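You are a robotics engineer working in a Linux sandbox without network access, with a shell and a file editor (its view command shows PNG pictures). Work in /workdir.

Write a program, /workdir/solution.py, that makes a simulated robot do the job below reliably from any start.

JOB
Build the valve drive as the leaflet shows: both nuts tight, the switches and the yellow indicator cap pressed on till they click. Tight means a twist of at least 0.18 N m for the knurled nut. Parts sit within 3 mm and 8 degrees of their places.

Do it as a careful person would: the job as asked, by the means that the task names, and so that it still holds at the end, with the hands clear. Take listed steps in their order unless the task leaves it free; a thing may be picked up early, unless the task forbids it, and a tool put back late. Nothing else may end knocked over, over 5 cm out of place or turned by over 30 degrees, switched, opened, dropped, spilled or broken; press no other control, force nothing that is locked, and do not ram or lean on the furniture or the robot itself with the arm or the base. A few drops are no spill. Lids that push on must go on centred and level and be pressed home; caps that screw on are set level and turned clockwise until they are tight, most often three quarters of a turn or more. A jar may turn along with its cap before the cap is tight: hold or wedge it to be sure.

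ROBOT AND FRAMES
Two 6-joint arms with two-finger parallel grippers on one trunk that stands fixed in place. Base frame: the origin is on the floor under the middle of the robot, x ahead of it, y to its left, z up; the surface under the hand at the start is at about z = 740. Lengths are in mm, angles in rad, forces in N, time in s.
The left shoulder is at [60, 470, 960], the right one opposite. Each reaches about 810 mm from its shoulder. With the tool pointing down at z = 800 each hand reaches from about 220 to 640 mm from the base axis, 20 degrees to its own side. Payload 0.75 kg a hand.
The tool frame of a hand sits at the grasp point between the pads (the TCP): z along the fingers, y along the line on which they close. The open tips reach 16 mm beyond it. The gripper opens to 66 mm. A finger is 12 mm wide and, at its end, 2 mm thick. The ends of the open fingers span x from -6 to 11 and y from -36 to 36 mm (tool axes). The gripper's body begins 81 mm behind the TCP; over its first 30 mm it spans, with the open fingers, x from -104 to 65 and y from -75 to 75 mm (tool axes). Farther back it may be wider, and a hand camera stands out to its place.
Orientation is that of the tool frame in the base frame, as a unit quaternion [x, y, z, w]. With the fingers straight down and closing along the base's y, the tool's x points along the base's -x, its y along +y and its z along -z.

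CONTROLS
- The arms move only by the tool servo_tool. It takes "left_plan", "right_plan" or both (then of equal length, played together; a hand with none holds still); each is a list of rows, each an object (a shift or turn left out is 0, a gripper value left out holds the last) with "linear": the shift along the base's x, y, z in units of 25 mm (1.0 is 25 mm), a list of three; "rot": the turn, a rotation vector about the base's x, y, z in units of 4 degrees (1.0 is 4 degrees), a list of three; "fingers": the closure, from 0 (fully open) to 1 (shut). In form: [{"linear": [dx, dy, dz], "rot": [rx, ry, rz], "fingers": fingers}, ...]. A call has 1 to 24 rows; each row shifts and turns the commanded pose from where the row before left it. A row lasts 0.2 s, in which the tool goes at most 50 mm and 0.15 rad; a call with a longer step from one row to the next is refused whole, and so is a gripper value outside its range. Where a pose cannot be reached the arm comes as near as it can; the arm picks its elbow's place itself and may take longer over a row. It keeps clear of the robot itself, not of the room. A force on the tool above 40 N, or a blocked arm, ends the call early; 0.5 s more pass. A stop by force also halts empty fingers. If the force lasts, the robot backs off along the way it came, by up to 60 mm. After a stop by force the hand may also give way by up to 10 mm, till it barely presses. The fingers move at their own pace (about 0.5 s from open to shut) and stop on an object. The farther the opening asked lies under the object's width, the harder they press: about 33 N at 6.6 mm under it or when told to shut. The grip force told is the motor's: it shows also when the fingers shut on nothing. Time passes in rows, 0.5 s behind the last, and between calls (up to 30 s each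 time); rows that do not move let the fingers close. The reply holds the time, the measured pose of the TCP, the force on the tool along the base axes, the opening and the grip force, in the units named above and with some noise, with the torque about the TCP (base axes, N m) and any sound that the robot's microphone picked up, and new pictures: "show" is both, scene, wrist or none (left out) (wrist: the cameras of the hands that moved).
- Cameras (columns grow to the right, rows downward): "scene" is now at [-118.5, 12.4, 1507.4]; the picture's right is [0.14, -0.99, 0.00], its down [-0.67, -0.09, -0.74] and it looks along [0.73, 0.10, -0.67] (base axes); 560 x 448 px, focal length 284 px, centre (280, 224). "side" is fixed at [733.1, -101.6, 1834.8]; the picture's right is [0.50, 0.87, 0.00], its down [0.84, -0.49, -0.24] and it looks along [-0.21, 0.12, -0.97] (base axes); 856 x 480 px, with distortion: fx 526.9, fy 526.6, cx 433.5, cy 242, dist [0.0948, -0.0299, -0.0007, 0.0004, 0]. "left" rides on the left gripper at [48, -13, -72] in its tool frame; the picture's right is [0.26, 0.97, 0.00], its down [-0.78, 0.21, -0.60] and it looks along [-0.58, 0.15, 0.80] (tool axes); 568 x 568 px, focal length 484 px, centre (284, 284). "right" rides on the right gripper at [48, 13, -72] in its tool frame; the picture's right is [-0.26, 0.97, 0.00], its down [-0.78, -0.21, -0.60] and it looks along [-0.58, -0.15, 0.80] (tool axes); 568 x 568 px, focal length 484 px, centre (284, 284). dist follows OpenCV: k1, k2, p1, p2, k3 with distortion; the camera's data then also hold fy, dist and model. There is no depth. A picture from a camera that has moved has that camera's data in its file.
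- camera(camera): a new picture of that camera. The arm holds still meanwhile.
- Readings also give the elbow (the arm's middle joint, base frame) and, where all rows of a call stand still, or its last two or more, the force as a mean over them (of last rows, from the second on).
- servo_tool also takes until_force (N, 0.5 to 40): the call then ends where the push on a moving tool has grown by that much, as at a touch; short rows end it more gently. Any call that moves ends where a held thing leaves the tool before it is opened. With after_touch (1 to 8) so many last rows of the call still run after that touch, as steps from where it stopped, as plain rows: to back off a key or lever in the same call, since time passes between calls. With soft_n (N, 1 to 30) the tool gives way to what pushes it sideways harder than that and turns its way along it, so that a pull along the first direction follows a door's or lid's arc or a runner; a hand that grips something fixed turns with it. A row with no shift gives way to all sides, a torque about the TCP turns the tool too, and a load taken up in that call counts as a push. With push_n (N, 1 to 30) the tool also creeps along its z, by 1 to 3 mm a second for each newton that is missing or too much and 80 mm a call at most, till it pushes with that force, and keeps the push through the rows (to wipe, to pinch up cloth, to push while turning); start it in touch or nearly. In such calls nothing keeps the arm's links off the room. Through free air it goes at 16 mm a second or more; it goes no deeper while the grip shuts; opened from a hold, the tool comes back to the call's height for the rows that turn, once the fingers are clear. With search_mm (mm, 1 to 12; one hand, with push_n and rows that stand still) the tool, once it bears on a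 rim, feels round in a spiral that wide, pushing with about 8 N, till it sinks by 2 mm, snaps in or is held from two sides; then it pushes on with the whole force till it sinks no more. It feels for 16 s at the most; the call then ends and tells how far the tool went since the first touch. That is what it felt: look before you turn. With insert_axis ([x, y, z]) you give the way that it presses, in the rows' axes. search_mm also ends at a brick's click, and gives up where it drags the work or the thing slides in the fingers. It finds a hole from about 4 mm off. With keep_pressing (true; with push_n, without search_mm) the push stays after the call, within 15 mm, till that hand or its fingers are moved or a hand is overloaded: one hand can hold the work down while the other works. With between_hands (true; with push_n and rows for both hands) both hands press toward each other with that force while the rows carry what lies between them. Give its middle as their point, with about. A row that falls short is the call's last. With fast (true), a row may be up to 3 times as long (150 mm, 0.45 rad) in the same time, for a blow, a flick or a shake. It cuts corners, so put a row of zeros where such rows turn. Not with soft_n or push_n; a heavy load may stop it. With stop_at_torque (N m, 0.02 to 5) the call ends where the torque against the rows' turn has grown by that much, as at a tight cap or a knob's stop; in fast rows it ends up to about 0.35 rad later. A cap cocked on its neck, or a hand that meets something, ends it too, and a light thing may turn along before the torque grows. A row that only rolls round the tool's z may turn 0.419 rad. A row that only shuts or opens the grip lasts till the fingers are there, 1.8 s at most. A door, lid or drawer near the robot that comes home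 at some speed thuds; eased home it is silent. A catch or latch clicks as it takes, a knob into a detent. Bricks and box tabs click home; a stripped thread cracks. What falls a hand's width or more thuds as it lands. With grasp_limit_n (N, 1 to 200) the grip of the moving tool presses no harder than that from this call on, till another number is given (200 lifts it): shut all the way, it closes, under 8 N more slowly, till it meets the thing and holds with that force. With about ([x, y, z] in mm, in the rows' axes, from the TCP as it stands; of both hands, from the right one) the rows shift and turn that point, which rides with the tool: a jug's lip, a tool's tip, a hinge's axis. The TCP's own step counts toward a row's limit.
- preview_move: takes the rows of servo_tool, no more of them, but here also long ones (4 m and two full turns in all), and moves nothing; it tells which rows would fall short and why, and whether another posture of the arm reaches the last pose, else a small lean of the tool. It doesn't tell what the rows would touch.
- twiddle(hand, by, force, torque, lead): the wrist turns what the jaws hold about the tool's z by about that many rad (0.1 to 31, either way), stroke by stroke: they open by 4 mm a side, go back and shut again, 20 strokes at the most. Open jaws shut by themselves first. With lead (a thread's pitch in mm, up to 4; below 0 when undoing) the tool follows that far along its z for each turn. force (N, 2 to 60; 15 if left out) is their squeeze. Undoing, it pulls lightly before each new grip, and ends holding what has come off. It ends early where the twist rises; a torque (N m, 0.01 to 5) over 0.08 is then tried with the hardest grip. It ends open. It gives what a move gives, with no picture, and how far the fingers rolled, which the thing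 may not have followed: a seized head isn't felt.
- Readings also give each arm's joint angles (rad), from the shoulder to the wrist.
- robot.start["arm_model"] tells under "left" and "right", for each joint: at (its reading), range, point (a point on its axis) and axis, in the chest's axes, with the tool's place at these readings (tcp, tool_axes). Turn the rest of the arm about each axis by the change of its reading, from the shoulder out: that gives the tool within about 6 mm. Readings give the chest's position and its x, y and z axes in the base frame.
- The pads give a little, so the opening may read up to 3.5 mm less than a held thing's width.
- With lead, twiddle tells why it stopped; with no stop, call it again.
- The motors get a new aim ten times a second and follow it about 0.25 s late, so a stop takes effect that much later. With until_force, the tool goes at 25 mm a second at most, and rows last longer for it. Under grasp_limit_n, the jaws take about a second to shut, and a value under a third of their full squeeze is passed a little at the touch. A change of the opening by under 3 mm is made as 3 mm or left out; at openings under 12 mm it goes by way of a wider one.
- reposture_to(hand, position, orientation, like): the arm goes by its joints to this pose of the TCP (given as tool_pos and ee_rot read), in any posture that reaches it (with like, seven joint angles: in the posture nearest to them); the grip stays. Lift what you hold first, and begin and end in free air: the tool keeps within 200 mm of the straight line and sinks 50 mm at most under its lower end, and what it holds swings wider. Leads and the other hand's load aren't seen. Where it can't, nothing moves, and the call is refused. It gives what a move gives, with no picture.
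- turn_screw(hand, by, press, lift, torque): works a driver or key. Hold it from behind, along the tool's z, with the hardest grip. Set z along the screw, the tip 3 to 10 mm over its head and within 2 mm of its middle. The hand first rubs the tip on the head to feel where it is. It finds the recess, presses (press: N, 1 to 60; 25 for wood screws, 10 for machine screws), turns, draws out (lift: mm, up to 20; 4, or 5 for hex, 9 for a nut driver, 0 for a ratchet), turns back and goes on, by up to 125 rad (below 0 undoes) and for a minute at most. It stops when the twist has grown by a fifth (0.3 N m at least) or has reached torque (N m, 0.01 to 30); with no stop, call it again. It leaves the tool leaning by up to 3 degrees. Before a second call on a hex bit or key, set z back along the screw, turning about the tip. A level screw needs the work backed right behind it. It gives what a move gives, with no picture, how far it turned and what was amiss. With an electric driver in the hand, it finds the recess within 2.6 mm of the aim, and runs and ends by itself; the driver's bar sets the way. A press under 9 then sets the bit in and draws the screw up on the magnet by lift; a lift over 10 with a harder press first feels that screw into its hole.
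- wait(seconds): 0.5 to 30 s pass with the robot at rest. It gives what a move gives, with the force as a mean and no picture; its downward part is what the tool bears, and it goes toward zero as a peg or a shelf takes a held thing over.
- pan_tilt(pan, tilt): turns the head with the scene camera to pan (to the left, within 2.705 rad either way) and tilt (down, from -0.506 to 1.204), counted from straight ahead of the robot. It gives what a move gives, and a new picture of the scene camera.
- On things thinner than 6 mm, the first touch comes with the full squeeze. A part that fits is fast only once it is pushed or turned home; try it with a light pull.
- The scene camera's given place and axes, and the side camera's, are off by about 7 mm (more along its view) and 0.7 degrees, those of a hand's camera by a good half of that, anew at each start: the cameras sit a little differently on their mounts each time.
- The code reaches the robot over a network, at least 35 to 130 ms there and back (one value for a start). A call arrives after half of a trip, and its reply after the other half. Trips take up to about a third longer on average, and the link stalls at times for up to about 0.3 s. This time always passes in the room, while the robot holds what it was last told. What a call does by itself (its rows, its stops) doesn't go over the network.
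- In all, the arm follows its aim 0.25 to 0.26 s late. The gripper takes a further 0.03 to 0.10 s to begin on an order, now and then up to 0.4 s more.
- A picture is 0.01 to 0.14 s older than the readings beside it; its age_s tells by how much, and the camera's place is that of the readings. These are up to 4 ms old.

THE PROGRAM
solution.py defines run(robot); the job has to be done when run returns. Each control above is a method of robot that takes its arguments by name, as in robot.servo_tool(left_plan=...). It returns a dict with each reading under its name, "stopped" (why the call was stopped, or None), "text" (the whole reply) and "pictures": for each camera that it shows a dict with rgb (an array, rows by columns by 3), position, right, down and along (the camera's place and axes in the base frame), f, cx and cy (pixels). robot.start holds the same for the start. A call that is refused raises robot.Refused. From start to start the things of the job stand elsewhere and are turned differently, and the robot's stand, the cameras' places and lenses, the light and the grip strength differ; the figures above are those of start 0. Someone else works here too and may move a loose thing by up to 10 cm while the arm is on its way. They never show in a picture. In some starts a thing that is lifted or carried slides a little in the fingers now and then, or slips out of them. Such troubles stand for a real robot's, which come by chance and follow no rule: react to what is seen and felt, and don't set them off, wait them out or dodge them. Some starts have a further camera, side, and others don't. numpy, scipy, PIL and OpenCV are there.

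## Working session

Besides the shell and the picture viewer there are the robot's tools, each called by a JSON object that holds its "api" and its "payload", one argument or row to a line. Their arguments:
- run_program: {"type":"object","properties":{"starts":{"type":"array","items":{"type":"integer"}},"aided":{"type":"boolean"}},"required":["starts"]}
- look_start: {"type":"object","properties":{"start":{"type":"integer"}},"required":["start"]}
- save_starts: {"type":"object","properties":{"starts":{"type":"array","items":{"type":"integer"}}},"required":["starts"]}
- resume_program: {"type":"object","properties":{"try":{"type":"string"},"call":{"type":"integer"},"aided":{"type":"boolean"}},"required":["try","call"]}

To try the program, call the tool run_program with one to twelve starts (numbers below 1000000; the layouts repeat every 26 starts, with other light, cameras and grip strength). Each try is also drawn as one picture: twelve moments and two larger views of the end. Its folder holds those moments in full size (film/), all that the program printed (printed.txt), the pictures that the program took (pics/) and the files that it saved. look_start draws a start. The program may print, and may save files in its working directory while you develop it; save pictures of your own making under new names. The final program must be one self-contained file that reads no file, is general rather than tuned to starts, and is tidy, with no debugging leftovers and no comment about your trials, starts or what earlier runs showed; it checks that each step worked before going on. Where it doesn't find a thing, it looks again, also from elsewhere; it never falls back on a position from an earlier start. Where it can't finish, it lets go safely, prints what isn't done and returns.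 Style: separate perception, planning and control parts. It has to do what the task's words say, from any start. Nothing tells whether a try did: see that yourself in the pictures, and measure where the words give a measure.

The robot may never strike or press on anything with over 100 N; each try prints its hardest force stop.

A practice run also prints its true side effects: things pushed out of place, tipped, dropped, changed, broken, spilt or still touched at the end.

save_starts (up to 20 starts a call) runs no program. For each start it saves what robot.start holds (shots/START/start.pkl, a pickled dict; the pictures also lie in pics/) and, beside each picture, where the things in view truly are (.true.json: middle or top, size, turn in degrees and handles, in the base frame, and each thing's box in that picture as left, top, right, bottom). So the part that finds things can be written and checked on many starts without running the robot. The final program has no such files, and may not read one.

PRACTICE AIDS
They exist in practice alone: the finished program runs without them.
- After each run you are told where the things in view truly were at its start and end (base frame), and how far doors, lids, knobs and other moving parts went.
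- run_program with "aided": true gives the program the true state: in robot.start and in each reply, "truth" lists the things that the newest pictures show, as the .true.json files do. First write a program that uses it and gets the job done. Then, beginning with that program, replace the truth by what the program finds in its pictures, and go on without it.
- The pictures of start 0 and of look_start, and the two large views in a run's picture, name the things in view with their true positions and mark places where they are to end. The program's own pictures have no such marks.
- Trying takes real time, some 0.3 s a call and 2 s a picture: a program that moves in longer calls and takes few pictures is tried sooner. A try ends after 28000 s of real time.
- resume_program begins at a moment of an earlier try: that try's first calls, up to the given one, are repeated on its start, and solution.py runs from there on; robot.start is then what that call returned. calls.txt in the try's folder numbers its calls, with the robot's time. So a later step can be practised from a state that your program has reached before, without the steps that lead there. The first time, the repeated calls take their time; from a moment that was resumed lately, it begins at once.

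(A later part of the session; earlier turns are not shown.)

```bash
cd /workdir; cat src/s10_geometry.py src/s20_models.py src/s22_job.py
```

```text
import copy
import functools
import itertools

import cv2
import numpy as np
from scipy.optimize import least_squares
from scipy.spatial import ConvexHull
from scipy.spatial.transform import Rotation

# =====================================================================================
# Geometry: poses are 4 x 4 matrices, lengths are mm, angles are rad
# =====================================================================================

DEG = np.pi / 180
X, Y, Z = np.eye(3)


def rot_x(a):
    c, s = np.cos(a), np.sin(a)
    return np.array([[1, 0, 0], [0, c, -s], [0, s, c]])


def rot_y(a):
    c, s = np.cos(a), np.sin(a)
    return np.array([[c, 0, s], [0, 1, 0], [-s, 0, c]])


def rot_z(a):
    c, s = np.cos(a), np.sin(a)
    return np.array([[c, -s, 0], [s, c, 0], [0, 0, 1]])


def rot(vector):
    return cv2.Rodrigues(np.asarray(vector, float))[0]


def rotvec(R):
    return Rotation.from_matrix(R).as_rotvec()


def pose(p=(0, 0, 0), R=None):
    T = np.eye(4)
    T[:3, 3] = p
    if R is not None:
        T[:3, :3] = R
    return T


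def inv(T):
    return pose(-T[:3, :3].T @ T[:3, 3], T[:3, :3].T)


def apply(T, points):
    return np.asarray(points, float) @ T[:3, :3].T + T[:3, 3]


def spread_out(poses, points):
    """The points under each pose of a stack."""
    return points @ np.swapaxes(poses[..., :3, :3], -1, -2) + poses[..., None, :3, 3]


def nudged(T, step):
    """T shifted by step[:3] and turned about its own origin by step[3:] (parent's axes)."""
    return pose(T[:3, 3] + step[:3], rot(step[3:]) @ T[:3, :3])


def shifted(T, shift):
    return pose(T[:3, 3] + shift, T[:3, :3])


def turned(T, vector, centre):
    """T turned by a rotation vector about a point."""
    R = rot(vector)
    return pose(centre + R @ (T[:3, 3] - centre), R @ T[:3, :3])


def gap(goal, T):
    """The step that nudges T onto goal."""
    return np.r_[goal[:3, 3] - T[:3, 3], rotvec(goal[:3, :3] @ T[:3, :3].T)]


def norm(v):
    return float(np.linalg.norm(v))


def unit(v):
    return v / max(norm(v), 1e-9)


def wrap(angle, period=2 * np.pi):
    return (angle + period / 2) % period - period / 2


def heading(v):
    return float(np.arctan2(v[1], v[0]))


def angle_between(a, b):
    return float(np.arccos(np.clip(unit(a) @ unit(b), -1, 1)))


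def shortest_turn(a, b):
    """Rotation vector that takes direction a to direction b."""
    return unit(np.cross(a, b)) * angle_between(a, b)


def skew(v):
    return np.array([[0, -v[2], v[1]], [v[2], 0, -v[0]], [-v[1], v[0], 0]])


def cheapest(options):
    """Of pairs (cost, choice), the choice of least finite cost, or None."""
    cost, choice = min(options, key=lambda option: option[0], default=(np.inf, None))
    return choice if np.isfinite(cost) else None


class Body:
    """A rigid shape: convex solids that hide and collide, and edges that show in pictures."""

    def __init__(self):
        self.cylinders = np.zeros((0, 5))    # x, y, radius, bottom, top
        self.hulls = []                      # (corners, planes)
        self.outlines = np.zeros((0, 6))     # cylinders whose sides show, and their weight
        self.points = np.zeros((0, 3))
        self.tangents = np.zeros((0, 3))
        self.weights = np.zeros(0)

    def edge(self, points, tangents, weight):
        if weight:
            self.points = np.vstack([self.points, points])
            self.tangents = np.vstack([self.tangents, np.broadcast_to(tangents, points.shape)])
            self.weights = np.r_[self.weights, np.full(len(points), float(weight))]
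        return self

    def line(self, a, b, count, weight=1.0):
        a, b = np.array(a, float), np.array(b, float)
        along = (np.arange(count)[:, None] + 0.5) / count
        return self.edge(a + along * (b - a), unit(b - a), weight)

    def circle(self, x, y, z, radius, count=32, weight=1.0, arc=(0, 2 * np.pi)):
        a = arc[0] + (arc[1] - arc[0]) * (np.arange(count) + 0.5) / count
        c, s, o = np.cos(a), np.sin(a), np.zeros(count)
        return self.edge(np.c_[x + radius * c, y + radius * s, z + o], np.c_[-s, c, o], weight)

    def cylinder(self, x, y, radius, bottom, top, sides=1.0):
        self.cylinders = np.vstack([self.cylinders, [x, y, radius, bottom, top]])
        if sides:
            self.outlines = np.vstack([self.outlines, [x, y, radius, bottom, top, sides]])
        return self

    def hull(self, corners):
        corners = np.array(corners, float)
        planes = np.unique(ConvexHull(corners).equations.round(5), axis=0)
        self.hulls.append((corners, planes))
        return self

    def box(self, xs, ys, zs):
        return self.hull(list(itertools.product(xs, ys, zs)))

    def rectangle(self, xs, ys, z, counts, weight=1.0):
        for y in ys:
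            self.line((xs[0], y, z), (xs[1], y, z), counts[0], weight)
        for x in xs:
            self.line((x, ys[0], z), (x, ys[1], z), counts[1], weight)
        return self

    def add(self, other, T, weight=1.0):
        """Join another body at pose T, which has to keep its cylinders upright."""
        def moved(rows):
            rows = rows.copy()
            rows[:, :2] = rows[:, :2] @ T[:2, :2].T + T[:2, 3]
            rows[:, 3:5] += T[2, 3]
            return rows
        self.cylinders = np.vstack([self.cylinders, moved(other.cylinders)])
        for corners, planes in other.hulls:
            self.hulls.append((apply(T, corners), planes @ inv(T)))
        if weight:
            self.outlines = np.vstack([self.outlines, moved(other.outlines) * [1, 1, 1, 1, 1, weight]])
            self.points = np.vstack([self.points, apply(T, other.points)])
            self.tangents = np.vstack([self.tangents, other.tangents @ T[:3, :3].T])
            self.weights = np.r_[self.weights, other.weights * weight]
        return self

    def corners(self):
        """Points whose convex hull holds all solids."""
        a = np.arange(8) * np.pi / 4
        rings = [np.c_[x + 1.08 * radius * np.cos(a), y + 1.08 * radius * np.sin(a), np.full(8, z)]
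                 for x, y, radius, bottom, top in self.cylinders for z in (bottom, top)]
        return np.vstack(rings + [corners for corners, _ in self.hulls])

    def edges(self, eye, per_side=8):
        """All edge samples as seen from eye, with the sides of the cylinders."""
        x, y, radius, bottom, top, weight = self.outlines.T
        away = np.hypot(eye[0] - x, eye[1] - y)
        half = np.arccos(np.clip(radius / np.maximum(away, 1e-6), 0, 1))
        angle = np.arctan2(eye[1] - y, eye[0] - x)[:, None] + half[:, None] * [-1, 1]
        sides = np.empty((len(x), 2, per_side, 3))
        sides[..., 0] = (x[:, None] + radius[:, None] * np.cos(angle))[..., None]
        sides[..., 1] = (y[:, None] + radius[:, None] * np.sin(angle))[..., None]
        along = (np.arange(per_side) + 1) / (per_side + 1)
        sides[..., 2] = (bottom[:, None] + (top - bottom)[:, None] * along)[:, None]
        weight = np.repeat(weight * (away > 1.5 * radius), 2 * per_side)
        sides = sides.reshape(-1, 3)
        return (np.vstack([self.points, sides]),
                np.vstack([self.tangents, np.tile(Z, (len(sides), 1))]),
                np.r_[self.weights, weight])

    def hides(self, points, eye, margin=-0.15):
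        """Which of the points lie behind the solids, grown by margin, as seen from eye."""
        ray = eye - points
        ray[np.abs(ray) < 1e-9] = 1e-9
        hidden = np.zeros(len(points), bool)
        if len(self.cylinders):
            x, y, radius, bottom, top = self.cylinders.T
            ox, oy = points[:, :1] - x, points[:, 1:2] - y
            a = ray[:, :1] ** 2 + ray[:, 1:2] ** 2
            b = (ox * ray[:, :1] + oy * ray[:, 1:2]) / a
            root = np.sqrt(np.maximum(b * b - (ox * ox + oy * oy - (radius + margin) ** 2) / a, 0))
            low = (bottom - margin - points[:, 2:]) / ray[:, 2:]
            high = (top + margin - points[:, 2:]) / ray[:, 2:]
            enter = np.maximum(np.maximum(-b - root, np.minimum(low, high)), 0)
            leave = np.minimum(np.minimum(-b + root, np.maximum(low, high)), 1)
            hidden |= (leave > enter).any(1)
        for _, planes in self.hulls:
            height = points @ planes[:, :3].T + planes[:, 3] - margin
            rate = ray @ planes[:, :3].T
            cross = -height / np.where(np.abs(rate) < 1e-9, 1e-9, rate)
            enter = np.where(rate <= -1e-9, cross, 0).max(1)
            leave = np.where(rate > -1e-9, cross, 1).min(1)
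            hidden |= np.minimum(leave, 1) > np.maximum(enter, 0)
        return hidden

    def distance(self, points):
        """Signed distance of points from the solids (a lower bound near the corners of hulls)."""
        nearest = np.full(points.shape[:-1], np.inf)
        if len(self.cylinders):
            x, y, radius, bottom, top = self.cylinders.T
            out = np.hypot(points[..., :1] - x, points[..., 1:2] - y) - radius
            up = np.maximum(bottom - points[..., 2:], points[..., 2:] - top)
            apart = np.hypot(np.maximum(out, 0), np.maximum(up, 0))
            nearest = (apart + np.minimum(np.maximum(out, up), 0)).min(-1)
        for _, planes in self.hulls:
            nearest = np.minimum(nearest, (points @ planes[:, :3].T + planes[:, 3]).max(-1))
        return nearest
from s10_geometry import *  # LINK

# =====================================================================================
# Shapes of the gripper, the casting and the parts
# =====================================================================================

HANDS = ("left", "right")
SIDE = {"left": -1, "right": 1}
FULL_OPENING = 66.0
TIP = np.array([4.2, 0.0, 16.0])         # middle of the fingertips in the tool frame


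def nominal_mount(hand):
    along = unit(np.array([-0.5766, -0.1529 * SIDE[hand], 0.8026]))
    right = unit(np.cross(along, Z))
    return pose([48.3, 12.94 * SIDE[hand], -72.0], np.c_[right, np.cross(along, right), along])


def finger_point(side, opening, x, back, out=0.0):
    """A point of a finger, back mm behind its tip and out mm outside its inner face."""
    return (x, side * (opening / 2 + 0.088 * back + out), TIP[2] - back)


def fingers_body(opening):
    body = Body()
    for side in (-1, 1):
        def at(x, back, out=0.0):
            return finger_point(side, opening, x, back, out)
        body.line(at(9.2, 0), at(-0.8, 0), 8, 1.5)
        body.line(at(-0.8, 0), at(-17.8, 50), 24)
        body.line(at(9.2, 0), at(19.2, 50), 16, 0.5)
        body.line(at(9.2, 0, 1.6), at(19.2, 50, 18.6), 24)
        body.line(at(3.1, 18), at(8.8, 46), 12, 0.5)
        body.line(at(3.1, 18), at(-6.6, 46), 12, 0.5)
    return body


def finger_solids(opening):
    body = Body()
    for side in (-1, 1):
        def section(xs, back, thick):
            return [finger_point(side, opening, x, back, out) for x in xs for out in (0, thick)]
        body.hull(section((-0.8, 9.2), 0, 1.6) + section((-26.3, 24.2), 75, 27))
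        body.hull(section((10, 21.5), 59, 23) + section((10, 29), 64, 26)
                  + section((10, 33), 72, 28) + section((10, 33), 85, 28))
    return body


@functools.lru_cache(64)
def gripper_points(hand, opening):
    """Points on the skin of the fingers and of the gripper's body (tool frame)."""
    fingers, body = [], []
    for side in (-1, 1):
        for back in (0, 3, 7, 12, 18, 25, 33, 42, 52, 62, 72):
            across = np.linspace(-0.8 - 0.34 * back, 9.2 + 0.2 * back + 9 * (back > 65), 3 + back // 20)
            fingers += [finger_point(side, opening, x, back, out)
                        for x in across for out in (0, 1.6 + 0.34 * back)]
    rail = (-24, 34), (-75, 75), (-104, -80)
    camera = (38, 64), (13 * SIDE[hand] - 13, 13 * SIDE[hand] + 13), (-97, -71)
    bracket = (-108, -58), (-26, 26), (-140, -99)
    for xs, ys, zs in (rail, camera, bracket):
        grid = [np.linspace(a, b, int((b - a) / 13) + 1) for a, b in (xs, ys)]
        body += [(x, y, z) for x in grid[0] for y in grid[1] for z in zs if z == zs[1] or x in xs or y in ys]
    return np.array(fingers), np.array(body)


# The casting's frame lies on the bench under its middle, with x toward the output wheel.
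BENCH_Z = 740.0
DECK = 24.0
MOTOR_X, PIN_X, BUSH_X, POST_X = -55.0, (-34.0, -10.0, 17.0), 47.0, (-96.0, 96.0)
SHOULDERS = (45.0, 52.0, 59.0)
RING_TOP, PIN_TOP, BUSH_TOP, POST_TOP = 29.0, 81.0, 65.0, 95.0
TRAY_FLOOR, TRAY_RIM, RIB_TOP, TUBE_TOP, PLATE = 5.0, 9.0, 14.5, 20.4, 4.8
SWITCH_X, SWITCH_Y = 13.0, 16.3
LABEL_X, LABEL_Y = (-85.0, -25.3), (-20.3, -13.9)


def casting_body():
    body = Body()
    body.box((-124.6, 124.6), (-54.7, 54.7), (0, 13.3))
    body.rectangle((-124.6, 124.6), (-54.7, 54.7), 13.3, (50, 24))
    body.box((-111.1, 111.1), (-33.7, 33.7), (13.3, 22.5))
    body.rectangle((-111.1, 111.1), (-33.7, 33.7), 22.5, (44, 14), 0.7)
    for x, y in itertools.product((-76, 76), (-26, 26)):
        body.circle(x, y, DECK + 0.65, 3.5, 16, 1.5)
    body.cylinder(MOTOR_X, 0, 16, 22.5, RING_TOP, 0)
    body.circle(MOTOR_X, 0, 28.7, 15.6, 40, 0.7).circle(MOTOR_X, 0, DECK, 16, 40, 0.5)
    for x, shoulder in zip(PIN_X, SHOULDERS):
        body.cylinder(x, 0, 4, 22.5, shoulder - 0.2).cylinder(x, 0, 2.5, shoulder - 0.2, PIN_TOP - 2)
        body.circle(x, 0, shoulder - 0.2, 4, 12).circle(x, 0, DECK, 4, 12)
        body.circle(x, 0, PIN_TOP - 2, 2.5, 10, 0.5)
    body.cylinder(BUSH_X, 0, 10.5, 22.5, 53.5).cylinder(BUSH_X, 0, 7.4, 53.5, BUSH_TOP)
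    body.circle(BUSH_X, 0, BUSH_TOP, 7.4, 24).circle(BUSH_X, 0, BUSH_TOP, 4.9, 24)
    body.circle(BUSH_X, 0, 53.5, 7.4, 24).circle(BUSH_X, 0, 53.5, 10.5, 24, 0.5)
    body.circle(BUSH_X, 0, DECK, 10.5, 24)
    for x in POST_X:
        body.cylinder(x, 0, 3.8, 22.5, POST_TOP - 1)
        body.circle(x, 0, DECK, 3.8, 12).circle(x, 0, POST_TOP - 1.2, 3.8, 12, 0.5)
    return body


def tray_body(side):
    """The rim and the rests of a tray; its floor is left out."""
    body = Body()
    for s in (-1, 1):
        body.box((s * 101, s * 105), (-119, 119), (0, TRAY_RIM)).box((-105, 105), (s * 115, s * 119), (0, TRAY_RIM))
        if side == "right":
            xs, ys = (37, 89), (s * 67, s * 75)
            body.box(xs, ys, (0, RIB_TOP)).rectangle(xs, ys, RIB_TOP, (12, 2))
    if side == "left":
        body.cylinder(67, -79, 8.4, 0, TUBE_TOP).circle(67, -79, TUBE_TOP, 8.4, 16).circle(67, -79, TUBE_TOP, 5.5, 16)
    body.rectangle((-105, 105), (-119, 119), TRAY_RIM, (36, 40))
    return body.rectangle((-101, 101), (-115, 115), TRAY_RIM, (24, 26), 0.4)


@functools.lru_cache(None)
def tray_relief(side):
    """The tray's heights on a millimetre grid that reaches 125 mm from its middle."""
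    cells = np.stack(np.meshgrid(np.arange(-125, 126), np.arange(-125, 126), [0], indexing="ij"), -1)[:, :, 0]
    relief = TRAY_FLOOR * (np.abs(cells[..., :2]) <= [105, 119]).all(-1)
    for top in (TRAY_RIM, RIB_TOP, TUBE_TOP):
        relief[tray_body(side).distance(cells + (top - 1) * Z) <= 0] = top
    return relief


def leaflet_body():
    """The sheet on its stand: x points away from the reader, the origin is under its lower edge."""
    def at(y, up):
        return up * np.sin(30 * DEG), y, up * np.cos(30 * DEG)
    body = Body().hull([at(y, up) for y in (-210, 210) for up in (0, 297)] + [(160, -210, 0), (160, 210, 0)])
    for y in (-210, 210):
        body.line(at(y, 0), at(y, 297), 30)
    return body.line(at(-210, 0), at(210, 0), 40).line(at(-210, 297), at(210, 297), 40)


def toothed(body, count, z):
    """Add the upper edges of a ring of module 1 teeth."""
    radius = count / 2
    for k in range(count):
        def at(out, aside):
            return rot_z(2 * np.pi * k / count) @ [radius + out, aside, z]
        body.line(at(1.05, -0.35), at(1.05, 0.35), 1, 0.7)
        for s in (-1, 1):
            body.line(at(-0.6, s * (radius - 0.6) / radius), at(0.8, s * 0.5), 1)
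    return body


def motor_body():
    body = Body().cylinder(0, 0, 14, 0, 19, 0.5).cylinder(0, 0, 6, 19, 29, 0).circle(0, 0, 29.2, 1.4, 10)
    for z in (8.8, 15.2, 18.7):
        body.circle(0, 0, z, 13.95, 40)
    return toothed(body.circle(0, 0, 19, 13.4, 40, 0.4), 12, 29)


def gear_body(teeth):
    body = Body().cylinder(0, 0, teeth / 2 - 0.5, 0, 5.8, 0).cylinder(0, 0, 6, 5.8, 15, 0)
    return toothed(body.circle(0, 0, 15, 2.55, 20, 2), teeth, 5.8)


def wheel_body():
    body = Body().cylinder(0, 0, 4.5, 0, 24, 0.5).cylinder(0, 0, 23.5, 24, 29.8, 0)
    body.cylinder(0, 0, 5.05, 29.8, 67.8, 2).circle(0, 0, 69, 3.85, 20).circle(0, 0, 29.8, 5.05, 20)
    return toothed(body, 48, 29.8)


def sleeve_body():
    body = Body().cylinder(0, 0, 9.1, 0, 52, 2).circle(0, 0, 0, 9.1).circle(0, 0, 52, 9.1)
    return body.circle(0, 0, 52, 5.5, 20, 0.5).circle(0, 0, 51.9, 4.1, 20, 0.7)


def plate_body():
    xs, ys = (-110, 110), (-26.05, 26.05)
    body = Body().box(xs, ys, (0, PLATE)).rectangle(xs, ys, PLATE, (60, 16)).rectangle(xs, ys, 0, (60, 16), 0.5)
    for x, radius in zip(POST_X + PIN_X + (BUSH_X,), (4.3, 4.3, 2.95, 2.95, 2.95, 5.5)):
        body.circle(x, 0, PLATE, radius, 20, 1.5)
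    for x, y in itertools.product((SWITCH_X - 9, SWITCH_X + 9), (-SWITCH_Y, SWITCH_Y)):
        body.cylinder(x, y, 1.4, PLATE, 12, 0.7).circle(x, y, PLATE, 1.4, 8, 0.5)
    return body.rectangle(LABEL_X, LABEL_Y, PLATE + 0.1, (24, 5))


def nut_body():
    body = Body().cylinder(0, 0, 12.6, 0, 14, 0.5).circle(0, 0, 14, 12.35, 48)
    return body.circle(0, 0, 14, 4.3, 24).circle(0, 0, 0.2, 12.7, 48, 0.4)


def switch_body():
    xs, ys, button = (-13.75, 13.75), (-5.7, 5.7), ((-3.9, 3.9), (-2.45, 2.45))
    body = Body().box(xs, ys, (0, 16.7)).box(*button, (16.7, 18.8))
    for z, weight in ((0, 1), (9, 0.5), (16.7, 1)):
        body.rectangle(xs, ys, z, (14, 6), weight)
    for x, y in itertools.product(xs, ys):
        body.line((x, y, 0), (x, y, 16.7), 9)
    return body.rectangle(*button, 16.7, (6, 4)).rectangle(*button, 18.8, (6, 4))


def cam_body():
    """The nose points along -y."""
    body = Body().cylinder(0, 0, 11.5, 0, 9).cylinder(0, -10.7, 5, 0, 9)
    for z, weight in ((9, 1), (0, 0.7)):
        body.circle(0, 0, z, 11.5, 40, weight, (-65 * DEG, 245 * DEG))
        body.circle(0, -10.7, z, 5, 14, weight, (175 * DEG, 365 * DEG))
    return body.circle(0, 0, 9, 6.3, 20, 0.4).circle(0, 0, 8.9, 5.15, 24)


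def cap_body():
    body = Body().cylinder(0, 0, 13, 0, 12.5).cylinder(0, 0, 11, 12.5, 15, 0).circle(0, 0, 0, 13, 40)
    body.circle(0, 0, 12.5, 13, 40, 0.7).circle(0, 0, 15, 11, 40, 0.5)
    return body.rectangle((-10, 10), (-1.35, 1.35), 15.1, (14, 3))
from s20_models import *  # LINK

# =====================================================================================
# The job: the kinds of part, how each can be held, and the leaflet's steps
# =====================================================================================


def annulus(z, radius, bore):
    a = np.arange(36) * 2.4
    r = np.linspace(bore + 0.25 * (radius - bore), radius - 0.2 * (radius - bore), 36)
    return np.c_[r * np.cos(a), r * np.sin(a), np.full(36, z)]


def lattice(xs, ys, zs):
    return np.array(list(itertools.product(xs, ys, zs)), float)


def lying(down, centre, height):
    """The pose on a level plane of a part whose direction down points at the plane from this height."""
    R = rot_x(np.pi) if down[2] > 0.999 else rot(shortest_turn(np.asarray(down, float), -Z))
    return pose(height * Z - R @ centre, R)


def balance(body):
    """A part's centre of mass, and the poses in which it lies firmly, from the most upright one on."""
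    if body.hulls:
        corners, planes = body.hulls[0]
        centre = corners.mean(0)
        faces = [(n, ((body.corners() - centre) @ n).max()) for n in planes[:, :3]]
    else:
        _, _, radii, bottoms, tops = body.cylinders[body.cylinders[:, 1] == 0].T
        centre = np.average((bottoms + tops) / 2, weights=radii ** 2 * (tops - bottoms)) * Z
        profile = np.vstack([np.c_[side * radii, zs - centre[2]] for side in (-1, 1) for zs in (bottoms, tops)])
        hull, faces = ConvexHull(profile), []
        for (out, up, offset), ends in zip(hull.equations, profile[hull.simplices]):
            along = ends @ [-up, out]
            if out > -1e-6 and min(-along.min(), along.max()) > -0.19 * offset:
                faces.append((np.array([out, 0, up]), -offset))
    return centre, [lying(down, centre, height) for down, height in sorted(faces, key=lambda face: face[0][2])]


class Kind:
    """A kind of part. Its frame is under its middle, with z up as it is fitted."""

    def __init__(self, name, body, side, copies, holds, face, colour, yaw_period=0.0, marks=None, reversible=False):
        self.name, self.body = name, body
        self.side = side                 # the tray that it lies on or near
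        self.copies = copies             # turns about z that leave it the same; 0 for a round part
        self.holds = holds               # (azimuths, width, places for the fingertips from best to worst)
        self.face = face                 # (height, radius, bore) of its most telling round face
        self.colour = colour
        self.marks = marks or [(colour, annulus(*face))]      # (colour, points that show it)
        self.yaw_period = yaw_period     # of the teeth, or of the whole outline
        self.reversible = reversible     # the same either way up
        corners = body.corners()
        self.height = float(corners[:, 2].max())
        self.radius = float(np.linalg.norm(corners[:, :2], axis=1).max())
        self.centre, self.lies = balance(body)


def all_round(width, *heights):
    return [([0], width, [(0, 0, z) for z in heights])]


def gear_kind(name, teeth, colour):
    return Kind(name, gear_body(teeth), "left", 0, all_round(11, 7.5), (5.8, teeth / 2 - 1, 3), colour,
                2 * np.pi / teeth)


def cam_kind(colour):
    azimuths = [a + turn for a in (-8, 0, 8, 57, 65, 75, 90, 105, 115, 123) for turn in (0, 180)]
    holds = [([a], 27.2 if abs(wrap(a, 180)) < 30 else 23, [(0, -2.1 * (abs(wrap(a, 180)) < 30), z) for z in (2.2, 4.8)])
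             for a in azimuths]
    return Kind(colour + " cam", cam_body(), "right", 1, holds, (9, 11.5, 6.3), colour, 2 * np.pi, reversible=True)


MOTOR = Kind("motor", motor_body(), "left", 0, all_round(28, 8.5, 12), (29, 6, 1.5), "brass", np.pi / 6)
GEARS = gear_kind("white gear", 30, "white"), gear_kind("yellow gear", 36, "yellow"), gear_kind("red gear", 42, "red")
WHEEL = Kind("output wheel", wheel_body(), "left", 0, all_round(10, 35, 46, 58), (29.8, 23, 6), "black", np.pi / 24)
SLEEVE = Kind("sleeve", sleeve_body(), "left", 0, all_round(18, 30, 42), (52, 9, 5), "beige", reversible=True)
TOP_PLATE = Kind("top plate", plate_body(), "right", 1,
                 [([0, 180], 52, [(x, 0, z) for z in (-2.5, 1.2) for x in (0, -12, 12, -26, 26)])], None, "teal",
                 marks=[("teal", lattice(range(-83, -26, 4), (-19.5, -14.7), [PLATE]))])
NUT = Kind("nut", nut_body(), "right", 0, all_round(26, 3.5, 7), (14, 12.3, 4.6), "brass", reversible=True)
SWITCH = Kind("switch", switch_body(), "right", 2, [([0], 12, [(0, 0, 8)]), ([90], 28, [(0, 0, 8), (0, 0, 3)])],
              (11, 8, 0), "black",
              marks=[("black", np.vstack([lattice((-10, -7, 7, 10), (-5.7, 5.7), (4, 8, 12)),
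                                          lattice((-11, -8, 8, 11), (-3, 3), (0, 16.7))])),
                     ("orange", np.vstack([lattice((-2, 0, 2), (-1, 1), [18.8]), lattice((-2, 0, 2), (-2.45, 2.45), [17.9])]))])
CAMS = cam_kind("green"), cam_kind("orange")
CAP = Kind("indicator cap", cap_body(), "right", 2, [(range(0, 180, 15), 26, [(0, 0, 3.5), (0, 0, 6.5)])],
           (15, 11.5, 0), "yellow", np.pi)


class Step:
    """One part of the leaflet: its seat on the casting, and the heights at which it meets a guide."""

    def __init__(self, kind, x, y, z, *entries, proud=0.0):
        self.kind, self.seat, self.entries = kind, pose([x, y, z]), entries
        self.rest = shifted(self.seat, proud * Z)      # where it lies till it is screwed or pressed home

    def holds(self, T):
        """Whether a part at this pose (casting's frame) is in its place, fastened or not."""
        yaw = wrap(heading(T[:3, 0]), 2 * np.pi / self.kind.copies) if self.kind.copies else 0.0
        return (norm(T[:2, 3] - self.seat[:2, 3]) < 2.5 and self.seat[2, 3] - 3 < T[2, 3] < self.rest[2, 3] + 2.5
                and angle_between(T[:3, 2], Z) < 5 * DEG and abs(yaw) < 5.5 * DEG)


PLATE_Z = DECK + 52
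PLATE_TOP = PLATE_Z + PLATE
SHAFT_TOP = 110.5
THREAD_PITCH, NUT_WIDTH = 1.25, 24.5
STEPS = ([Step(MOTOR, MOTOR_X, 0, DECK, RING_TOP)]
         + [Step(gear, x, 0, z, PIN_TOP + 1) for gear, x, z in zip(GEARS, PIN_X, SHOULDERS)]
         + [Step(WHEEL, BUSH_X, 0, SHAFT_TOP - 69, BUSH_TOP)]
         + [Step(SLEEVE, x, 0, DECK, POST_TOP) for x in POST_X]
         + [Step(TOP_PLATE, 0, 0, PLATE_Z, SHAFT_TOP, POST_TOP)]
         + [Step(NUT, x, 0, PLATE_TOP, POST_TOP, proud=7.2) for x in POST_X]
         + [Step(SWITCH, SWITCH_X, y, PLATE_TOP, PLATE_Z + 13, proud=1.7) for y in (-SWITCH_Y, SWITCH_Y)]
         + [Step(cam, BUSH_X, 0, PLATE_TOP + 9 * i, SHAFT_TOP) for i, cam in enumerate(CAMS)]
         + [Step(CAP, BUSH_X, 0, SHAFT_TOP - 8.2, SHAFT_TOP, proud=2.0)])
KINDS = list(dict.fromkeys(step.kind for step in STEPS))

# Parts that click home: the height of the face to press on, the fingers' opening, and the fingers' azimuths.
PRESSED = {SWITCH: (16.7, 14.0, [a + turn for a in (90, 78, 102, 66, 114) for turn in (0, 180)]),
           CAP: (15.0, 6.0, range(0, 360, 15))}
```

```bash
cd /workdir; cat src/s25_kinematics.py src/s45_planning.py
```

```text
from s20_models import *  # LINK

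# =====================================================================================
# Kinematics of the arms (joints: base, shoulder, elbow, forearm roll, wrist pitch, wrist roll)
# =====================================================================================

SHOULDER = {"left": np.array([60.0, 470.0, 960.0]), "right": np.array([60.0, -470.0, 960.0])}
UPPER_ARM = np.array([60.0, 0.0, 300.0])
FOREARM, HAND_LENGTH = 300.0, 199.5
REACH = 598.0            # farthest useful distance of the wrist from the shoulder
BODY_FRONT, BODY_TOP = 186.0, 842.0      # the robot's own body, with a margin
OUTERMOST = np.array([(64, 26, -71), (64, -26, -71), (64, 26, -97), (64, -26, -97), (34, 75, -80), (34, -75, -80),
                      (-24, 75, -80), (-24, -75, -80), (-108, 26, -99), (-108, -26, -99), (-108, 26, -140),
                      (-108, -26, -140), (30, 35, -140), (30, -35, -140), (35, 0, -180), (35, 0, -225)], float)
STIFFNESS = np.array([72.0, 280.0, 240.0, 46.0, 95.0, 10.4]) * 1e3      # N mm / rad


def forward(hand, q, with_jacobian=False):
    side = SIDE[hand]
    base = rot_z(side * q[0])
    upper = base @ rot_y(q[1])
    fore = upper @ rot_y(q[2])
    rolled = fore @ rot_z(side * q[3])
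    R = rolled @ rot_y(q[4]) @ rot_z(side * q[5])
    elbow = SHOULDER[hand] + upper @ UPPER_ARM
    wrist = elbow + FOREARM * fore[:, 2]
    T = pose(wrist + HAND_LENGTH * R[:, 2], R)
    if not with_jacobian:
        return T
    axes = np.array([side * Z, base[:, 1], base[:, 1], side * fore[:, 2], rolled[:, 1], side * R[:, 2]])
    pivots = np.array([SHOULDER[hand], SHOULDER[hand], elbow, wrist, wrist, wrist])
    return T, np.vstack([np.cross(axes, T[:3, 3] - pivots).T, axes.T])


def wrist_of(hand, T):
    return T[..., :3, 3] - HAND_LENGTH * T[..., :3, 2] - SHOULDER[hand]


def inverse(hand, T):
    """Joint angles, elbow up, of one pose or a stack of them; out of reach the arm is stretched."""
    side, upper, offset = SIDE[hand], norm(UPPER_ARM), np.arctan2(UPPER_ARM[0], UPPER_ARM[2])
    x, y, z = np.moveaxis(wrist_of(hand, T), -1, 0)
    bend = np.arccos(np.clip((x * x + y * y + z * z - upper ** 2 - FOREARM ** 2) / (2 * upper * FOREARM), -1, 1))
    shoulder = np.arctan2(np.hypot(x, y), z) - offset
    shoulder = shoulder - np.arctan2(FOREARM * np.sin(bend), upper + FOREARM * np.cos(bend))
    base, pitch = np.arctan2(y, x)[..., None], (shoulder + bend + offset)[..., None]
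    radial = np.cos(base) * T[..., 0, :3] + np.sin(base) * T[..., 1, :3]
    across = np.cos(base) * T[..., 1, :3] - np.sin(base) * T[..., 0, :3]
    below = np.cos(pitch) * radial - np.sin(pitch) * T[..., 2, :3]
    along = np.sin(pitch) * radial + np.cos(pitch) * T[..., 2, :3]
    return np.stack([side * base[..., 0], shoulder, bend + offset, side * np.arctan2(across[..., 2], below[..., 2]),
                     np.arccos(np.clip(along[..., 2], -1, 1)), side * np.arctan2(along[..., 1], -along[..., 0])], -1)


def lag_of(q):
    """How far each joint's command has to lead it: for its sag, and either way for its friction."""
    upper, fore, hand = np.sin(np.cumsum(q[[1, 2, 4]]))
    sag = [0, -10.8 - 12.3 * upper - 4.6 * fore - 10.9 * hand, -0.8 - 1.1 * upper - 6 * fore + 9.5 * hand,
           0, 0.3 + 1.2 * hand, 0]
    friction = [0.5 + 3.3 * abs(upper), 9 + 10.5 * abs(upper), 6.9, 3.9, 2.6, 2.7]
    return np.array(sag) * 1e-3, np.array(friction) * 1e-3


def bearing(hand, point):
    return heading(point[:2] - SHOULDER[hand][:2])


def tool_axes(azimuth, lean=0.0):
    """Fingers down and leaning toward the azimuth, with the camera behind and below them."""
    return rot_z(azimuth) @ rot_y(np.pi - lean)


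def strain(hand, T, offsets, limit):
    """0 for an easy posture, more near the arm's limits, its singular wrist or the robot's body, infinite beyond."""
    q = inverse(hand, T) - offsets
    reach = np.linalg.norm(wrist_of(hand, T), axis=-1)
    corners = spread_out(T, OUTERMOST)
    off_body = np.maximum(corners[..., 0] - BODY_FRONT, corners[..., 2] - BODY_TOP).min(-1)
    shares = np.stack([(reach - 575) / (REACH - 575), (q[..., 1] - 1.1) / 0.09, (q[..., 2] - 2.35) / 0.3,
                       (np.abs(q[..., 3]) - 0.8) / 1.0, (0.55 - q[..., 4]) / 0.3, (q[..., 4] - 1.85) / 0.25,
                       (np.abs(q[..., 5]) - 2.0) / 0.8, (30 - off_body) / 22])
    return np.where(shares.max(0) <= limit, (np.maximum(shares, 0) ** 2).sum(0), np.inf)
from s42_spotting import *  # LINK

# =====================================================================================
# Planning: grasps, chains of regrasps, routes and viewpoints
# =====================================================================================

PICK_GAP, RELEASE_GAP, STROKE_GAP = 4.5, 3.0, 5.0        # between an opened finger and the part
HOOK_GAP = 9.0                           # between a part and the fingers that come down behind it
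LOOK_BACK = 42.0                         # from a grasp to the pose that looks at it
ROLL_STROKES = (22, 16, 11)              # of the pads that roll a nut down
ROLL_OPENING = 29.0
TOPPLE = 58 * DEG                        # a gear let go on its edge at this tilt falls flat
LENIENT = 1.22                           # limit of strain for a move that is under way
REGRASP = 3.0                            # cost of one more move, in units of strain


def grasp_at(point, azimuth, lean, ahead=4.3):
    """The leaning tool pose whose fingertips reach down to a point, and this far past it."""
    R = tool_axes(azimuth, lean)
    past = ahead * np.clip(lean / (45 * DEG), -1, 1) * rot_z(azimuth) @ X
    return pose(point + past + 5 * abs(np.sin(lean)) * Z - R @ TIP, R)


class Grasps:
    """All grasps of a kind of part: tool poses in its frame, by grasp and by symmetric copy."""

    def __init__(self, kind, tumbled):
        count = kind.copies or 36
        copies = np.array([pose(R=rot_z(2 * np.pi * i / count)) for i in range(count)])
        leans = range(-100, 101, 5) if kind is SWITCH else range(-32, 57, 4)
        depths = (4.3, 0.0) if tumbled or kind is SWITCH else (4.3,)
        rows = []
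        for azimuths, width, points in kind.holds:
            for azimuth, lean, (rank, point), ahead in itertools.product(azimuths, leans, enumerate(points), depths):
                cost = (lean / 35) ** 2 + 0.5 * rank + 0.4 * (ahead == 0)
                rows.append((grasp_at(point, azimuth * DEG, lean * DEG, ahead), width, cost))
            # A part that has tumbled is gripped round its waist, from any side.
            waist = width if kind.copies else round(2 * kind.body.cylinders[:, 2].max())
            for azimuth, lean, ahead in itertools.product(azimuths, range(-180, 180, 8), depths * tumbled):
                R = tool_axes(azimuth * DEG, lean * DEG)
                rows.append((pose(kind.centre + points[0][1] * Y - R @ (TIP - ahead * Z), R), waist, 2.5 + (ahead == 0)))
        body_points = gripper_points("left", 0)[1]
        rows = [(copies @ T, *rest) for T, *rest in rows if kind.body.distance(apply(T, body_points)).min() > 8]
        self.poses, self.widths, self.costs = map(np.array, zip(*rows))


grasps_of = functools.lru_cache(None)(Grasps)


def backed_off(tools, distance=LOOK_BACK, upward=1.0):
    """Tool poses moved away from a part: backward, and by this much of that upward."""
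    way = upward * Z - tools[..., :3, 2]
    tools = tools.copy()
    tools[..., :3, 3] += distance * way / np.maximum(np.linalg.norm(way, axis=-1, keepdims=True), 1e-6)
    return tools


def centred(in_hand, planned):
    """Where closing fingers bring a part: the grasp's errors across the fingers are squeezed out."""
    error = gap(in_hand, planned)
    centre = apply(in_hand, apply(inv(planned), TIP))
    T = turned(in_hand, -error[3:] * [1, 0, 1], centre)
    return shifted(T, -centre[1] * Y)


def toppled(kind, T):
    """The pose in which a part comes to rest when it is let go at pose T."""
    if kind not in GEARS or abs(angle_between(T[:3, 2], Z) - TOPPLE) > DEG:
        return T
    rim = apply(T, kind.body.corners())
    return turned(T, shortest_turn(T[:3, 2], Z), rim[np.argmin(rim[:, 2])])


class Transfer:
    """One hand takes the part with a grasp and sets it down, on its seat or on the bench."""

    def __init__(self, hand, width, grasp, goal, seated):
        self.hand, self.width, self.grasp, self.goal, self.seated = hand, width, grasp, goal, seated


class Planner:
    def __init__(self, room):
        self.room = room
        self.shunned = []                # (hand, tool pose) at which something has gone wrong

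    def strain(self, hand, tools, limit=1.0):
        cost = strain(hand, tools, self.room.calibration.offsets(hand), limit)
        for T in (T for shunned_hand, T in self.shunned if shunned_hand == hand):
            near = np.linalg.norm(tools[..., :3, 3] - T[:3, 3], axis=-1) < 12
            cost = cost + 2.0 * (near & ((tools[..., :3, :3] * T[:3, :3]).sum((-1, -2)) > 1 + 2 * np.cos(20 * DEG)))
        return cost

    def crowding(self, hand, tools, width, finger_gap, without, lenient=False):
        """Cost of how near the gripper comes to other things at each of these poses, shut and opened."""
        closing = np.vstack([gripper_points(hand, width + share * finger_gap)[0] for share in (0, 1)])
        fingers = np.vstack([gripper_points(hand, width + 2 * finger_gap)[0], closing[closing[:, 2] > 5]])
        by_fingers = self.room.clearance(spread_out(tools, fingers), without).min(-1)
        by_body = self.room.clearance(spread_out(tools, gripper_points(hand, width)[1]), without).min(-1)
        cost = (np.maximum(5 - by_fingers, 0) / 2.2) ** 2 + (np.maximum(18 - by_body, 0) / 7) ** 2
        return np.where((by_fingers > 0.6 - lenient) & (by_body > 6 - 2 * lenient), cost, np.inf)

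    def efforts(self, hand, part, T, limit, finger_gap=None):
        """Cost of each grasp on the part at pose T; without a finger gap, other things are ignored."""
        grasps = grasps_of(part.kind, part.tumbled)
        tools = T @ grasps.poses
        tips = (spread_out(tools, TIP + np.array([-5 * X, 5 * X]))[..., 2].min(-1)
                - np.abs(tools[..., 2, 1]) * (grasps.widths[:, None] / 2 + PICK_GAP))
        above = (tips > self.room.floor(apply(T, part.kind.centre)) + 0.3) & (tools[..., 2, 2] < -0.45)
        lowest = spread_out(tools[above], OUTERMOST)[..., 2].min(-1) - BENCH_Z - TRAY_FLOOR
        cost = np.full(above.shape, np.inf)
        cost[above] = (self.strain(hand, tools[above], limit) + 0.3 * self.strain(hand, backed_off(tools[above]), limit)
                       + np.where(lowest < 7, np.inf, (np.maximum(20 - lowest, 0) / 8) ** 2))
        if finger_gap is not None:
            for width in np.unique(grasps.widths):
                chosen = np.isfinite(cost) & (grasps.widths == width)[:, None]
                cost[chosen] += self.crowding(hand, tools[chosen], width, finger_gap, part)
        return cost

    def free_spots(self, part, margin):
        """Points of the bench among and before the trays, how much room each has, and that area's sides."""
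        room = self.room
        known = [*room.trays.values(), Thing(room.assembly, room.calibration.casting())]
        corners = np.vstack([apply(thing.pose, thing.corners) for thing in known])
        before = apply(room.edge, apply(inv(room.edge), corners) * [0, 1, 1] + 50 * X)
        outline = ConvexHull(np.vstack([corners, before])[:, :2])
        grid = lattice(*(np.arange(a, b, 14) for a, b in zip(outline.min_bound, outline.max_bound)), [BENCH_Z])
        grid = grid[(grid[:, :2] @ outline.equations[:, :2].T + outline.equations[:, 2]).max(-1) < -6]
        room_left = room.clearance(np.stack([grid + z * Z for z in (7, 20, 35)]), part).min(0)
        return grid[room_left > margin], room_left[room_left > margin], outline.equations

    def resting_poses(self, part):
        """Poses in which the part could be set down, within reach of either hand or both."""
        kind = part.kind
        if kind is TOP_PLATE:
            return self.plate_rests(part)
        lies = kind.lies if part.tumbled or kind in (WHEEL, SWITCH) else kind.lies[:1]
        lies = [lie for lie in lies if lie[2, 2] > -0.95 and abs(lie[2, 0]) < (0.9 if kind is SWITCH else 2)]
        if part.tumbled and kind in GEARS:
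            down = rot_y(-TOPPLE) @ -Z
            lies.append(lying(down, kind.centre, ((kind.body.corners() - kind.centre) @ down).max() - 1))
        extent = max(np.linalg.norm(apply(lie, part.corners)[:, :2], axis=1).max() for lie in lies)
        grid, room_left, _ = self.free_spots(part, min(extent + 7, FAR - 1))
        reach = np.array([np.linalg.norm(grid[:, :2] - SHOULDER[hand][:2], axis=1) for hand in HANDS])
        merits = room_left - np.maximum(reach.min(0) - 480, 0) / 10 - np.maximum(330 - grid[:, 0], 0) / 10
        merits = merits - np.maximum(np.vstack([reach.max(0) - 600, reach - 450]), 0) / 10
        poses = []
        for which in (0, 1, 2, 0, 0, 1, 2, 0, 0, 0, 0, 0, 0, 0)[:14 if len(lies) == 1 else 9]:
            if np.isfinite(merits).any():
                spot = grid[np.argmax(merits[which])]
                merits[:, np.linalg.norm(grid - spot, axis=1) < 50] = -np.inf
                poses += [pose([*spot[:2], self.room.floor(spot)], rot_z(yaw)) @ lie for lie in lies
                          for yaw in np.arange(12 if kind.copies or lie[2, 2] < 0.9 else 1) * np.pi / 6]
        return poses

    def plate_rests(self, plate):
        """Poses in which both long edges of the plate lie firmly on the bench, a tray or its rims."""
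        room = self.room
        grid, _, sides = self.free_spots(plate, -FAR)
        poses = np.array([pose(spot, rot_z(yaw)) for spot in grid for yaw in np.arange(12) * np.pi / 12])
        ends = spread_out(poses, lattice((-110, 110), (-26, 26), [0]))[..., :2]
        poses = poses[(ends @ sides[:, :2].T + sides[:, 2]).max((1, 2)) < 70]
        for xs, ys, least in ((range(-100, 101, 50), [0], 27), (range(-110, 111, 11), range(-26, 27, 13), 7)):
            footprints = spread_out(poses, lattice(xs, ys, [TRAY_RIM]))
            poses = poses[room.clearance(footprints, plate, *room.trays.values()).min(-1) > least]
        xs, slopes, rests = np.arange(-114, 115, 2.0), np.arange(-6, 7) * 0.5 * DEG, {}
        underside = lattice(xs, (-20, 20, -30, -10, 0, 10, 30), [0]).reshape(len(xs), -1, 3)
        for T in np.random.default_rng(0).permutation(poses):
            cell = tuple(np.round(np.r_[T[:2, 3] / 45, 10 * T[:2, 0]]))
            if cell in rests:
                continue
            lifts = room.ground(apply(T, underside)) - slopes[:, None, None] * xs[:, None]
            best = np.argmin(lifts.max((1, 2)))
            touching = lifts[best, :, :2] > lifts[best].max() - 0.7
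            if all(touching[np.abs(xs - middle) < 46].any(0).all() for middle in (-61, 61)):
                rests[cell] = pose([*T[:2, 3], lifts[best].max()], T[:3, :3] @ rot_y(-slopes[best]))
        return [T @ pose(R=rot_z(turn)) for T in rests.values() for turn in (0, np.pi)]

    def transfer(self, part, seat):
        """The first move of the cheapest chain that brings the part to its seat, or None."""
        best = self._chain(part, [part.pose, seat], 1.0)
        if best is None or best[0] > 2 * REGRASP:
            poses = [part.pose, seat] + self.resting_poses(part)
            best = self._chain(part, poses, 1.0) or self._chain(part, poses, 1.13)

    def _chain(self, part, poses, limit):
        """Cost and first move of the cheapest way from pose 0 to pose 1; collisions are tested only as needed."""
        grasps, exact = grasps_of(part.kind, part.tumbled), {}
        starts = poses[:2] + [toppled(part.kind, T) for T in poses[2:]]

        def costs(T, hand, finger_gap=None):
            return self.efforts(hand, part, T, limit, finger_gap).astype(np.float32)

        def table(places):
            return np.array([[costs(T, hand).min(1) + grasps.costs / 2 for hand in HANDS] for T in places], np.float32)
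        leave = table(poses)
        take = np.array([row if T is start else table([start])[0] for row, T, start in zip(leave, poses, starts)])
        leave[1] += grasps.costs / 2
        moves = np.array([(leave + row).min((1, 2)) for row in take]) + REGRASP
        while True:
            onward = np.where(np.arange(len(poses)) == 1, 0, np.inf)
            for _ in range(5):
                onward = np.minimum(onward, (moves + onward).min(1))
            if not np.isfinite(onward[0]):
                return None
            legs, a = [], 0
            while a != 1:
                b = int(np.argmin(moves[a] + onward))
                legs.append((a, b, *np.unravel_index(np.argmin(take[a] + leave[b]), take[a].shape)))
                a = b
            untested = {(i, h) for a, b, h, _ in legs for i in (a, b) if (i, h) not in exact}
            if not untested:
                _, b, h, index = legs[0]
                taken, left = (grasps.poses[index, np.argmin(exact[i, h][index])] for i in (0, b))
                return onward[0], Transfer(HANDS[h], grasps.widths[index], taken, poses[b] @ left @ inv(taken), b == 1)
            for i, h in untested:
                exact[i, h] = costs(poses[i], HANDS[h], RELEASE_GAP if i == 1 else PICK_GAP)
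                leave[i, h] = exact[i, h].min(1) + grasps.costs / (1 + (i != 1))
                take[i, h] = leave[i, h] if starts[i] is poses[i] else take[i, h]
                moves[i], moves[:, i] = ((rows + row).min((1, 2)) + REGRASP for rows, row in ((leave, take[i]), (take, leave[i])))

    def hooking(self, part):
        """The hand, its pose behind a part and its opening, and the pull that slides the part nearer; or None."""
        options, corners = [], apply(part.pose, part.corners)
        opening = round(min(part.kind.radius, 50))
        for hand, lean, aside, length in itertools.product(HANDS, range(8, 53, 6), (0, -1, 1), (40, 28, 16)):
            azimuth = bearing(hand, part.middle)
            if part.kind is TOP_PLATE:
                azimuth += wrap(heading(part.pose[:3, 1]) - azimuth, np.pi)
            R, ahead = tool_axes(azimuth, lean * DEG), rot_z(azimuth) @ X
            place = part.middle + (((corners - part.middle) @ ahead).max() + HOOK_GAP + 2) * ahead + aside * opening / 2 * R[:, 1]
            under = self.room.ground(place + lattice(range(-length - 8, 9, 2), (-opening / 2, opening / 2), [0]) @ rot_z(-azimuth))
            T = pose([*place[:2], under.max() + 1.5 + 5 * np.sin(lean * DEG)] - R @ TIP, R)
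            edge = part.kind.body.distance(apply(inv(part.pose), [[*(place - 14 * ahead)[:2], under.max() + z] for z in range(4, 24)]))
            tools = np.array([shifted(T, -share * length * ahead) for share in (0, 0.5, 1)])
            cost = self.strain(hand, tools).max() + 0.3 * self.strain(hand, shifted(T, 30 * Z))
            if np.isfinite(cost) and edge.min() < 0:
                cost += 0.3 * self.crowding(hand, tools, opening, 0, part).max() + (lean / 30) ** 2
                options.append((cost + 0.3 * abs(aside) + (40 - length) / 8, (hand, T, opening, -length * ahead)))
        return cheapest(options)

    def can_grip(self, hand, tool, width, finger_gap, part):
        crowding = self.crowding(hand, tool[None], width, finger_gap, part, True)[0]
        return bool(np.isfinite(self.strain(hand, tool, LENIENT) + crowding))

    def placement(self, hand, part, in_hand, width, goals, finger_gap):
        """Of these poses for a held part and their symmetric copies, the easiest one, or None."""
        copies = part.kind.copies or 72
        goals = np.array([goal @ pose(R=rot_z(2 * np.pi * i / copies)) for goal in goals for i in range(copies)])
        tools = goals @ inv(in_hand)
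        cost = self.strain(hand, tools, LENIENT) + 0.3 * self.strain(hand, backed_off(tools), LENIENT)
        cost[tools[:, 2, 2] > -0.35] = np.inf
        easiest = [i for i in np.argsort(cost)[:150] if np.isfinite(cost[i])]
        if not easiest:
            return None
        cost = cost[easiest] + self.crowding(hand, tools[easiest], width, finger_gap, part, True)
        return goals[easiest[np.argmin(cost)]] if np.isfinite(cost.min()) else None

    def stroke(self, nut, place):
        """The hand, the grasp and the clockwise angle of the best stroke for screwing a nut down, or None."""
        count, best = 120, (0.0, None)
        for hand, lean in itertools.product(HANDS, range(0, 69, 4)):
            grasp = grasp_at(4.0 * Z, 0, lean * DEG)
            grasps = np.array([pose(R=rot_z(-2 * np.pi * i / count)) for i in range(count)]) @ grasp
            cost = self.strain(hand, place @ grasps)
            easy = cost < 2.4
            if easy.sum() * (1 - lean / 130) <= best[0]:
                continue
            cost[~easy] = np.inf
            cost[easy] += self.crowding(hand, place @ grasps[easy], NUT_WIDTH, STROKE_GAP, nut)
            for first in np.flatnonzero(cost < 3):
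                run = np.roll(cost, -first)[:count * 5 // 6]
                length = int(np.argmax(np.r_[run > 3, True]))
                merit = (length - 1) * (1 - lean / 130) / (1 + 0.3 * run[:length].mean())
                if length > 4 and merit > best[0]:
                    best = merit, (hand, grasps[first], 2 * np.pi * (length - 1) / count)
        return best[1]

    def rolling(self, nut, place):
        """The hand, its first pose in the nut's frame and its way, to roll a nut between open pads; or None."""
        options = []
        for hand, lean, turn, length in itertools.product(HANDS, range(40, 69, 4), range(-40, 41, 8), ROLL_STROKES):
            azimuth = bearing(hand, place[:3, 3]) + turn * DEG - heading(place[:3, 0])
            R, way = tool_axes(azimuth, lean * DEG), length * rot_z(azimuth) @ X
            first = pose((3.5 + 5 * np.sin(lean * DEG)) * Z - R @ TIP, R)
            tools = place @ np.array([shifted(first, share * way) for share in (0, 0.5, 1)])
            cost = self.strain(hand, tools, 1.1).max() + ROLL_STROKES[0] / length
            if np.isfinite(cost):
                cost += self.crowding(hand, tools, ROLL_OPENING, 5, nut).max()
                options.append((cost + ((lean - 50) / 12) ** 2 + (turn / 30) ** 2, (hand, first, way)))
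        return cheapest(options)

    def pressing(self, part):
        """The hand, its pose in the part's frame and its lowest point, to press a part home from above; or None."""
        height, opening, azimuths = PRESSED[part.kind]
        options = []
        for hand, (rank, azimuth), lean in itertools.product(HANDS, enumerate(azimuths), range(-24, 49, 8)):
            R, point = tool_axes(azimuth * DEG, lean * DEG), TIP + 4.5 * np.sign(lean) * X
            T = pose(height * Z - R @ point, R)
            cost = self.strain(hand, part.pose @ T) + 0.3 * self.strain(hand, backed_off(part.pose @ T))
            if np.isfinite(cost):
                cost += self.crowding(hand, (part.pose @ T)[None], opening, 0, part)[0]
                options.append((cost + (lean / 25) ** 2 + 0.15 * rank * (part.kind is SWITCH), (hand, T, point)))
        return cheapest(options)

    def lookout(self, hand, tool, opening):
        """A free pose behind a grasp from which to look at it, and the widest free opening there."""
        for distance, upward, wide in itertools.product((LOOK_BACK, 58, 75), (0.35, 1.0), (FULL_OPENING, opening)):
            T = backed_off(tool, distance, upward)
            skin = apply(T, np.vstack(gripper_points(hand, round(wide))))
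            if np.isfinite(self.strain(hand, T)) and self.room.clearance(skin).min() > 9:
                return T, wide
        return backed_off(tool), opening

    def viewpoint(self, hand, target, distance, lean=-10 * DEG, turn=0.0, lowest=BENCH_Z + 90):
        """A free tool pose whose camera sees the target past the fingertips, as near as may be to the wish."""
        mount = nominal_mount(hand)[:3, 3]
        aim = mount + distance * unit(np.array([-0.41, -mount[1] / 110, 0.91]))
        wishes = sorted(itertools.product(range(9), (0, -1, 1, -2, 2, -3, 3)), key=lambda w: w[0] + 1.3 * abs(w[1]))
        axes = [tool_axes(bearing(hand, target) + turn + 0.3 * b, lean + 0.13 * a) for a, b in wishes]
        tools = np.array([pose(target - R @ aim, R) for R in axes])
        points = np.vstack(gripper_points(hand, FULL_OPENING))
        for T in tools[self.strain(hand, tools) < 0.8]:
            skin = apply(T, points)
            if skin[:, 2].min() > lowest and self.room.clearance(skin).min() > 20:
                return T
        return None

    def route(self, hand, start, goal, points, without):
        """Joint angles of a way on which these points of the tool pass over everything, or None."""
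        offsets = self.room.calibration.offsets(hand)

        def lowest_clearance(a, b):
            count = int(np.abs(b - a).max() / 0.03) + 2
            skin = spread_out(np.array([forward(hand, q + offsets) for q in np.linspace(a, b, count)]), points)
            return np.minimum(self.room.clearance(skin, without), skin[..., 2] - BENCH_Z - TRAY_FLOOR).min(1)

        def raised(q, height):
            T = forward(hand, q + offsets)
            wrist = wrist_of(hand, T)
            lift = (height - apply(T, TIP)[2]) / norm(wrist[:2])
            return inverse(hand, shifted(T, rot(unit(np.cross(wrist, Z)) * lift) @ wrist - wrist)) - offsets
        straight = lowest_clearance(start, goal)
        if straight.min() >= min(22, straight[0] - 1, straight[-1] - 1) and np.median(straight) >= 22:
            return [goal]
        top = max(apply(forward(hand, q + offsets), TIP)[2] for q in (start, goal))
        for lift in (0, 20, 40, 65, 95, 130, 170):
            a, b = raised(start, top + lift), raised(goal, top + lift)
            if lowest_clearance(a, b).min() >= 22:
                return [a, b, goal]
        return None
```

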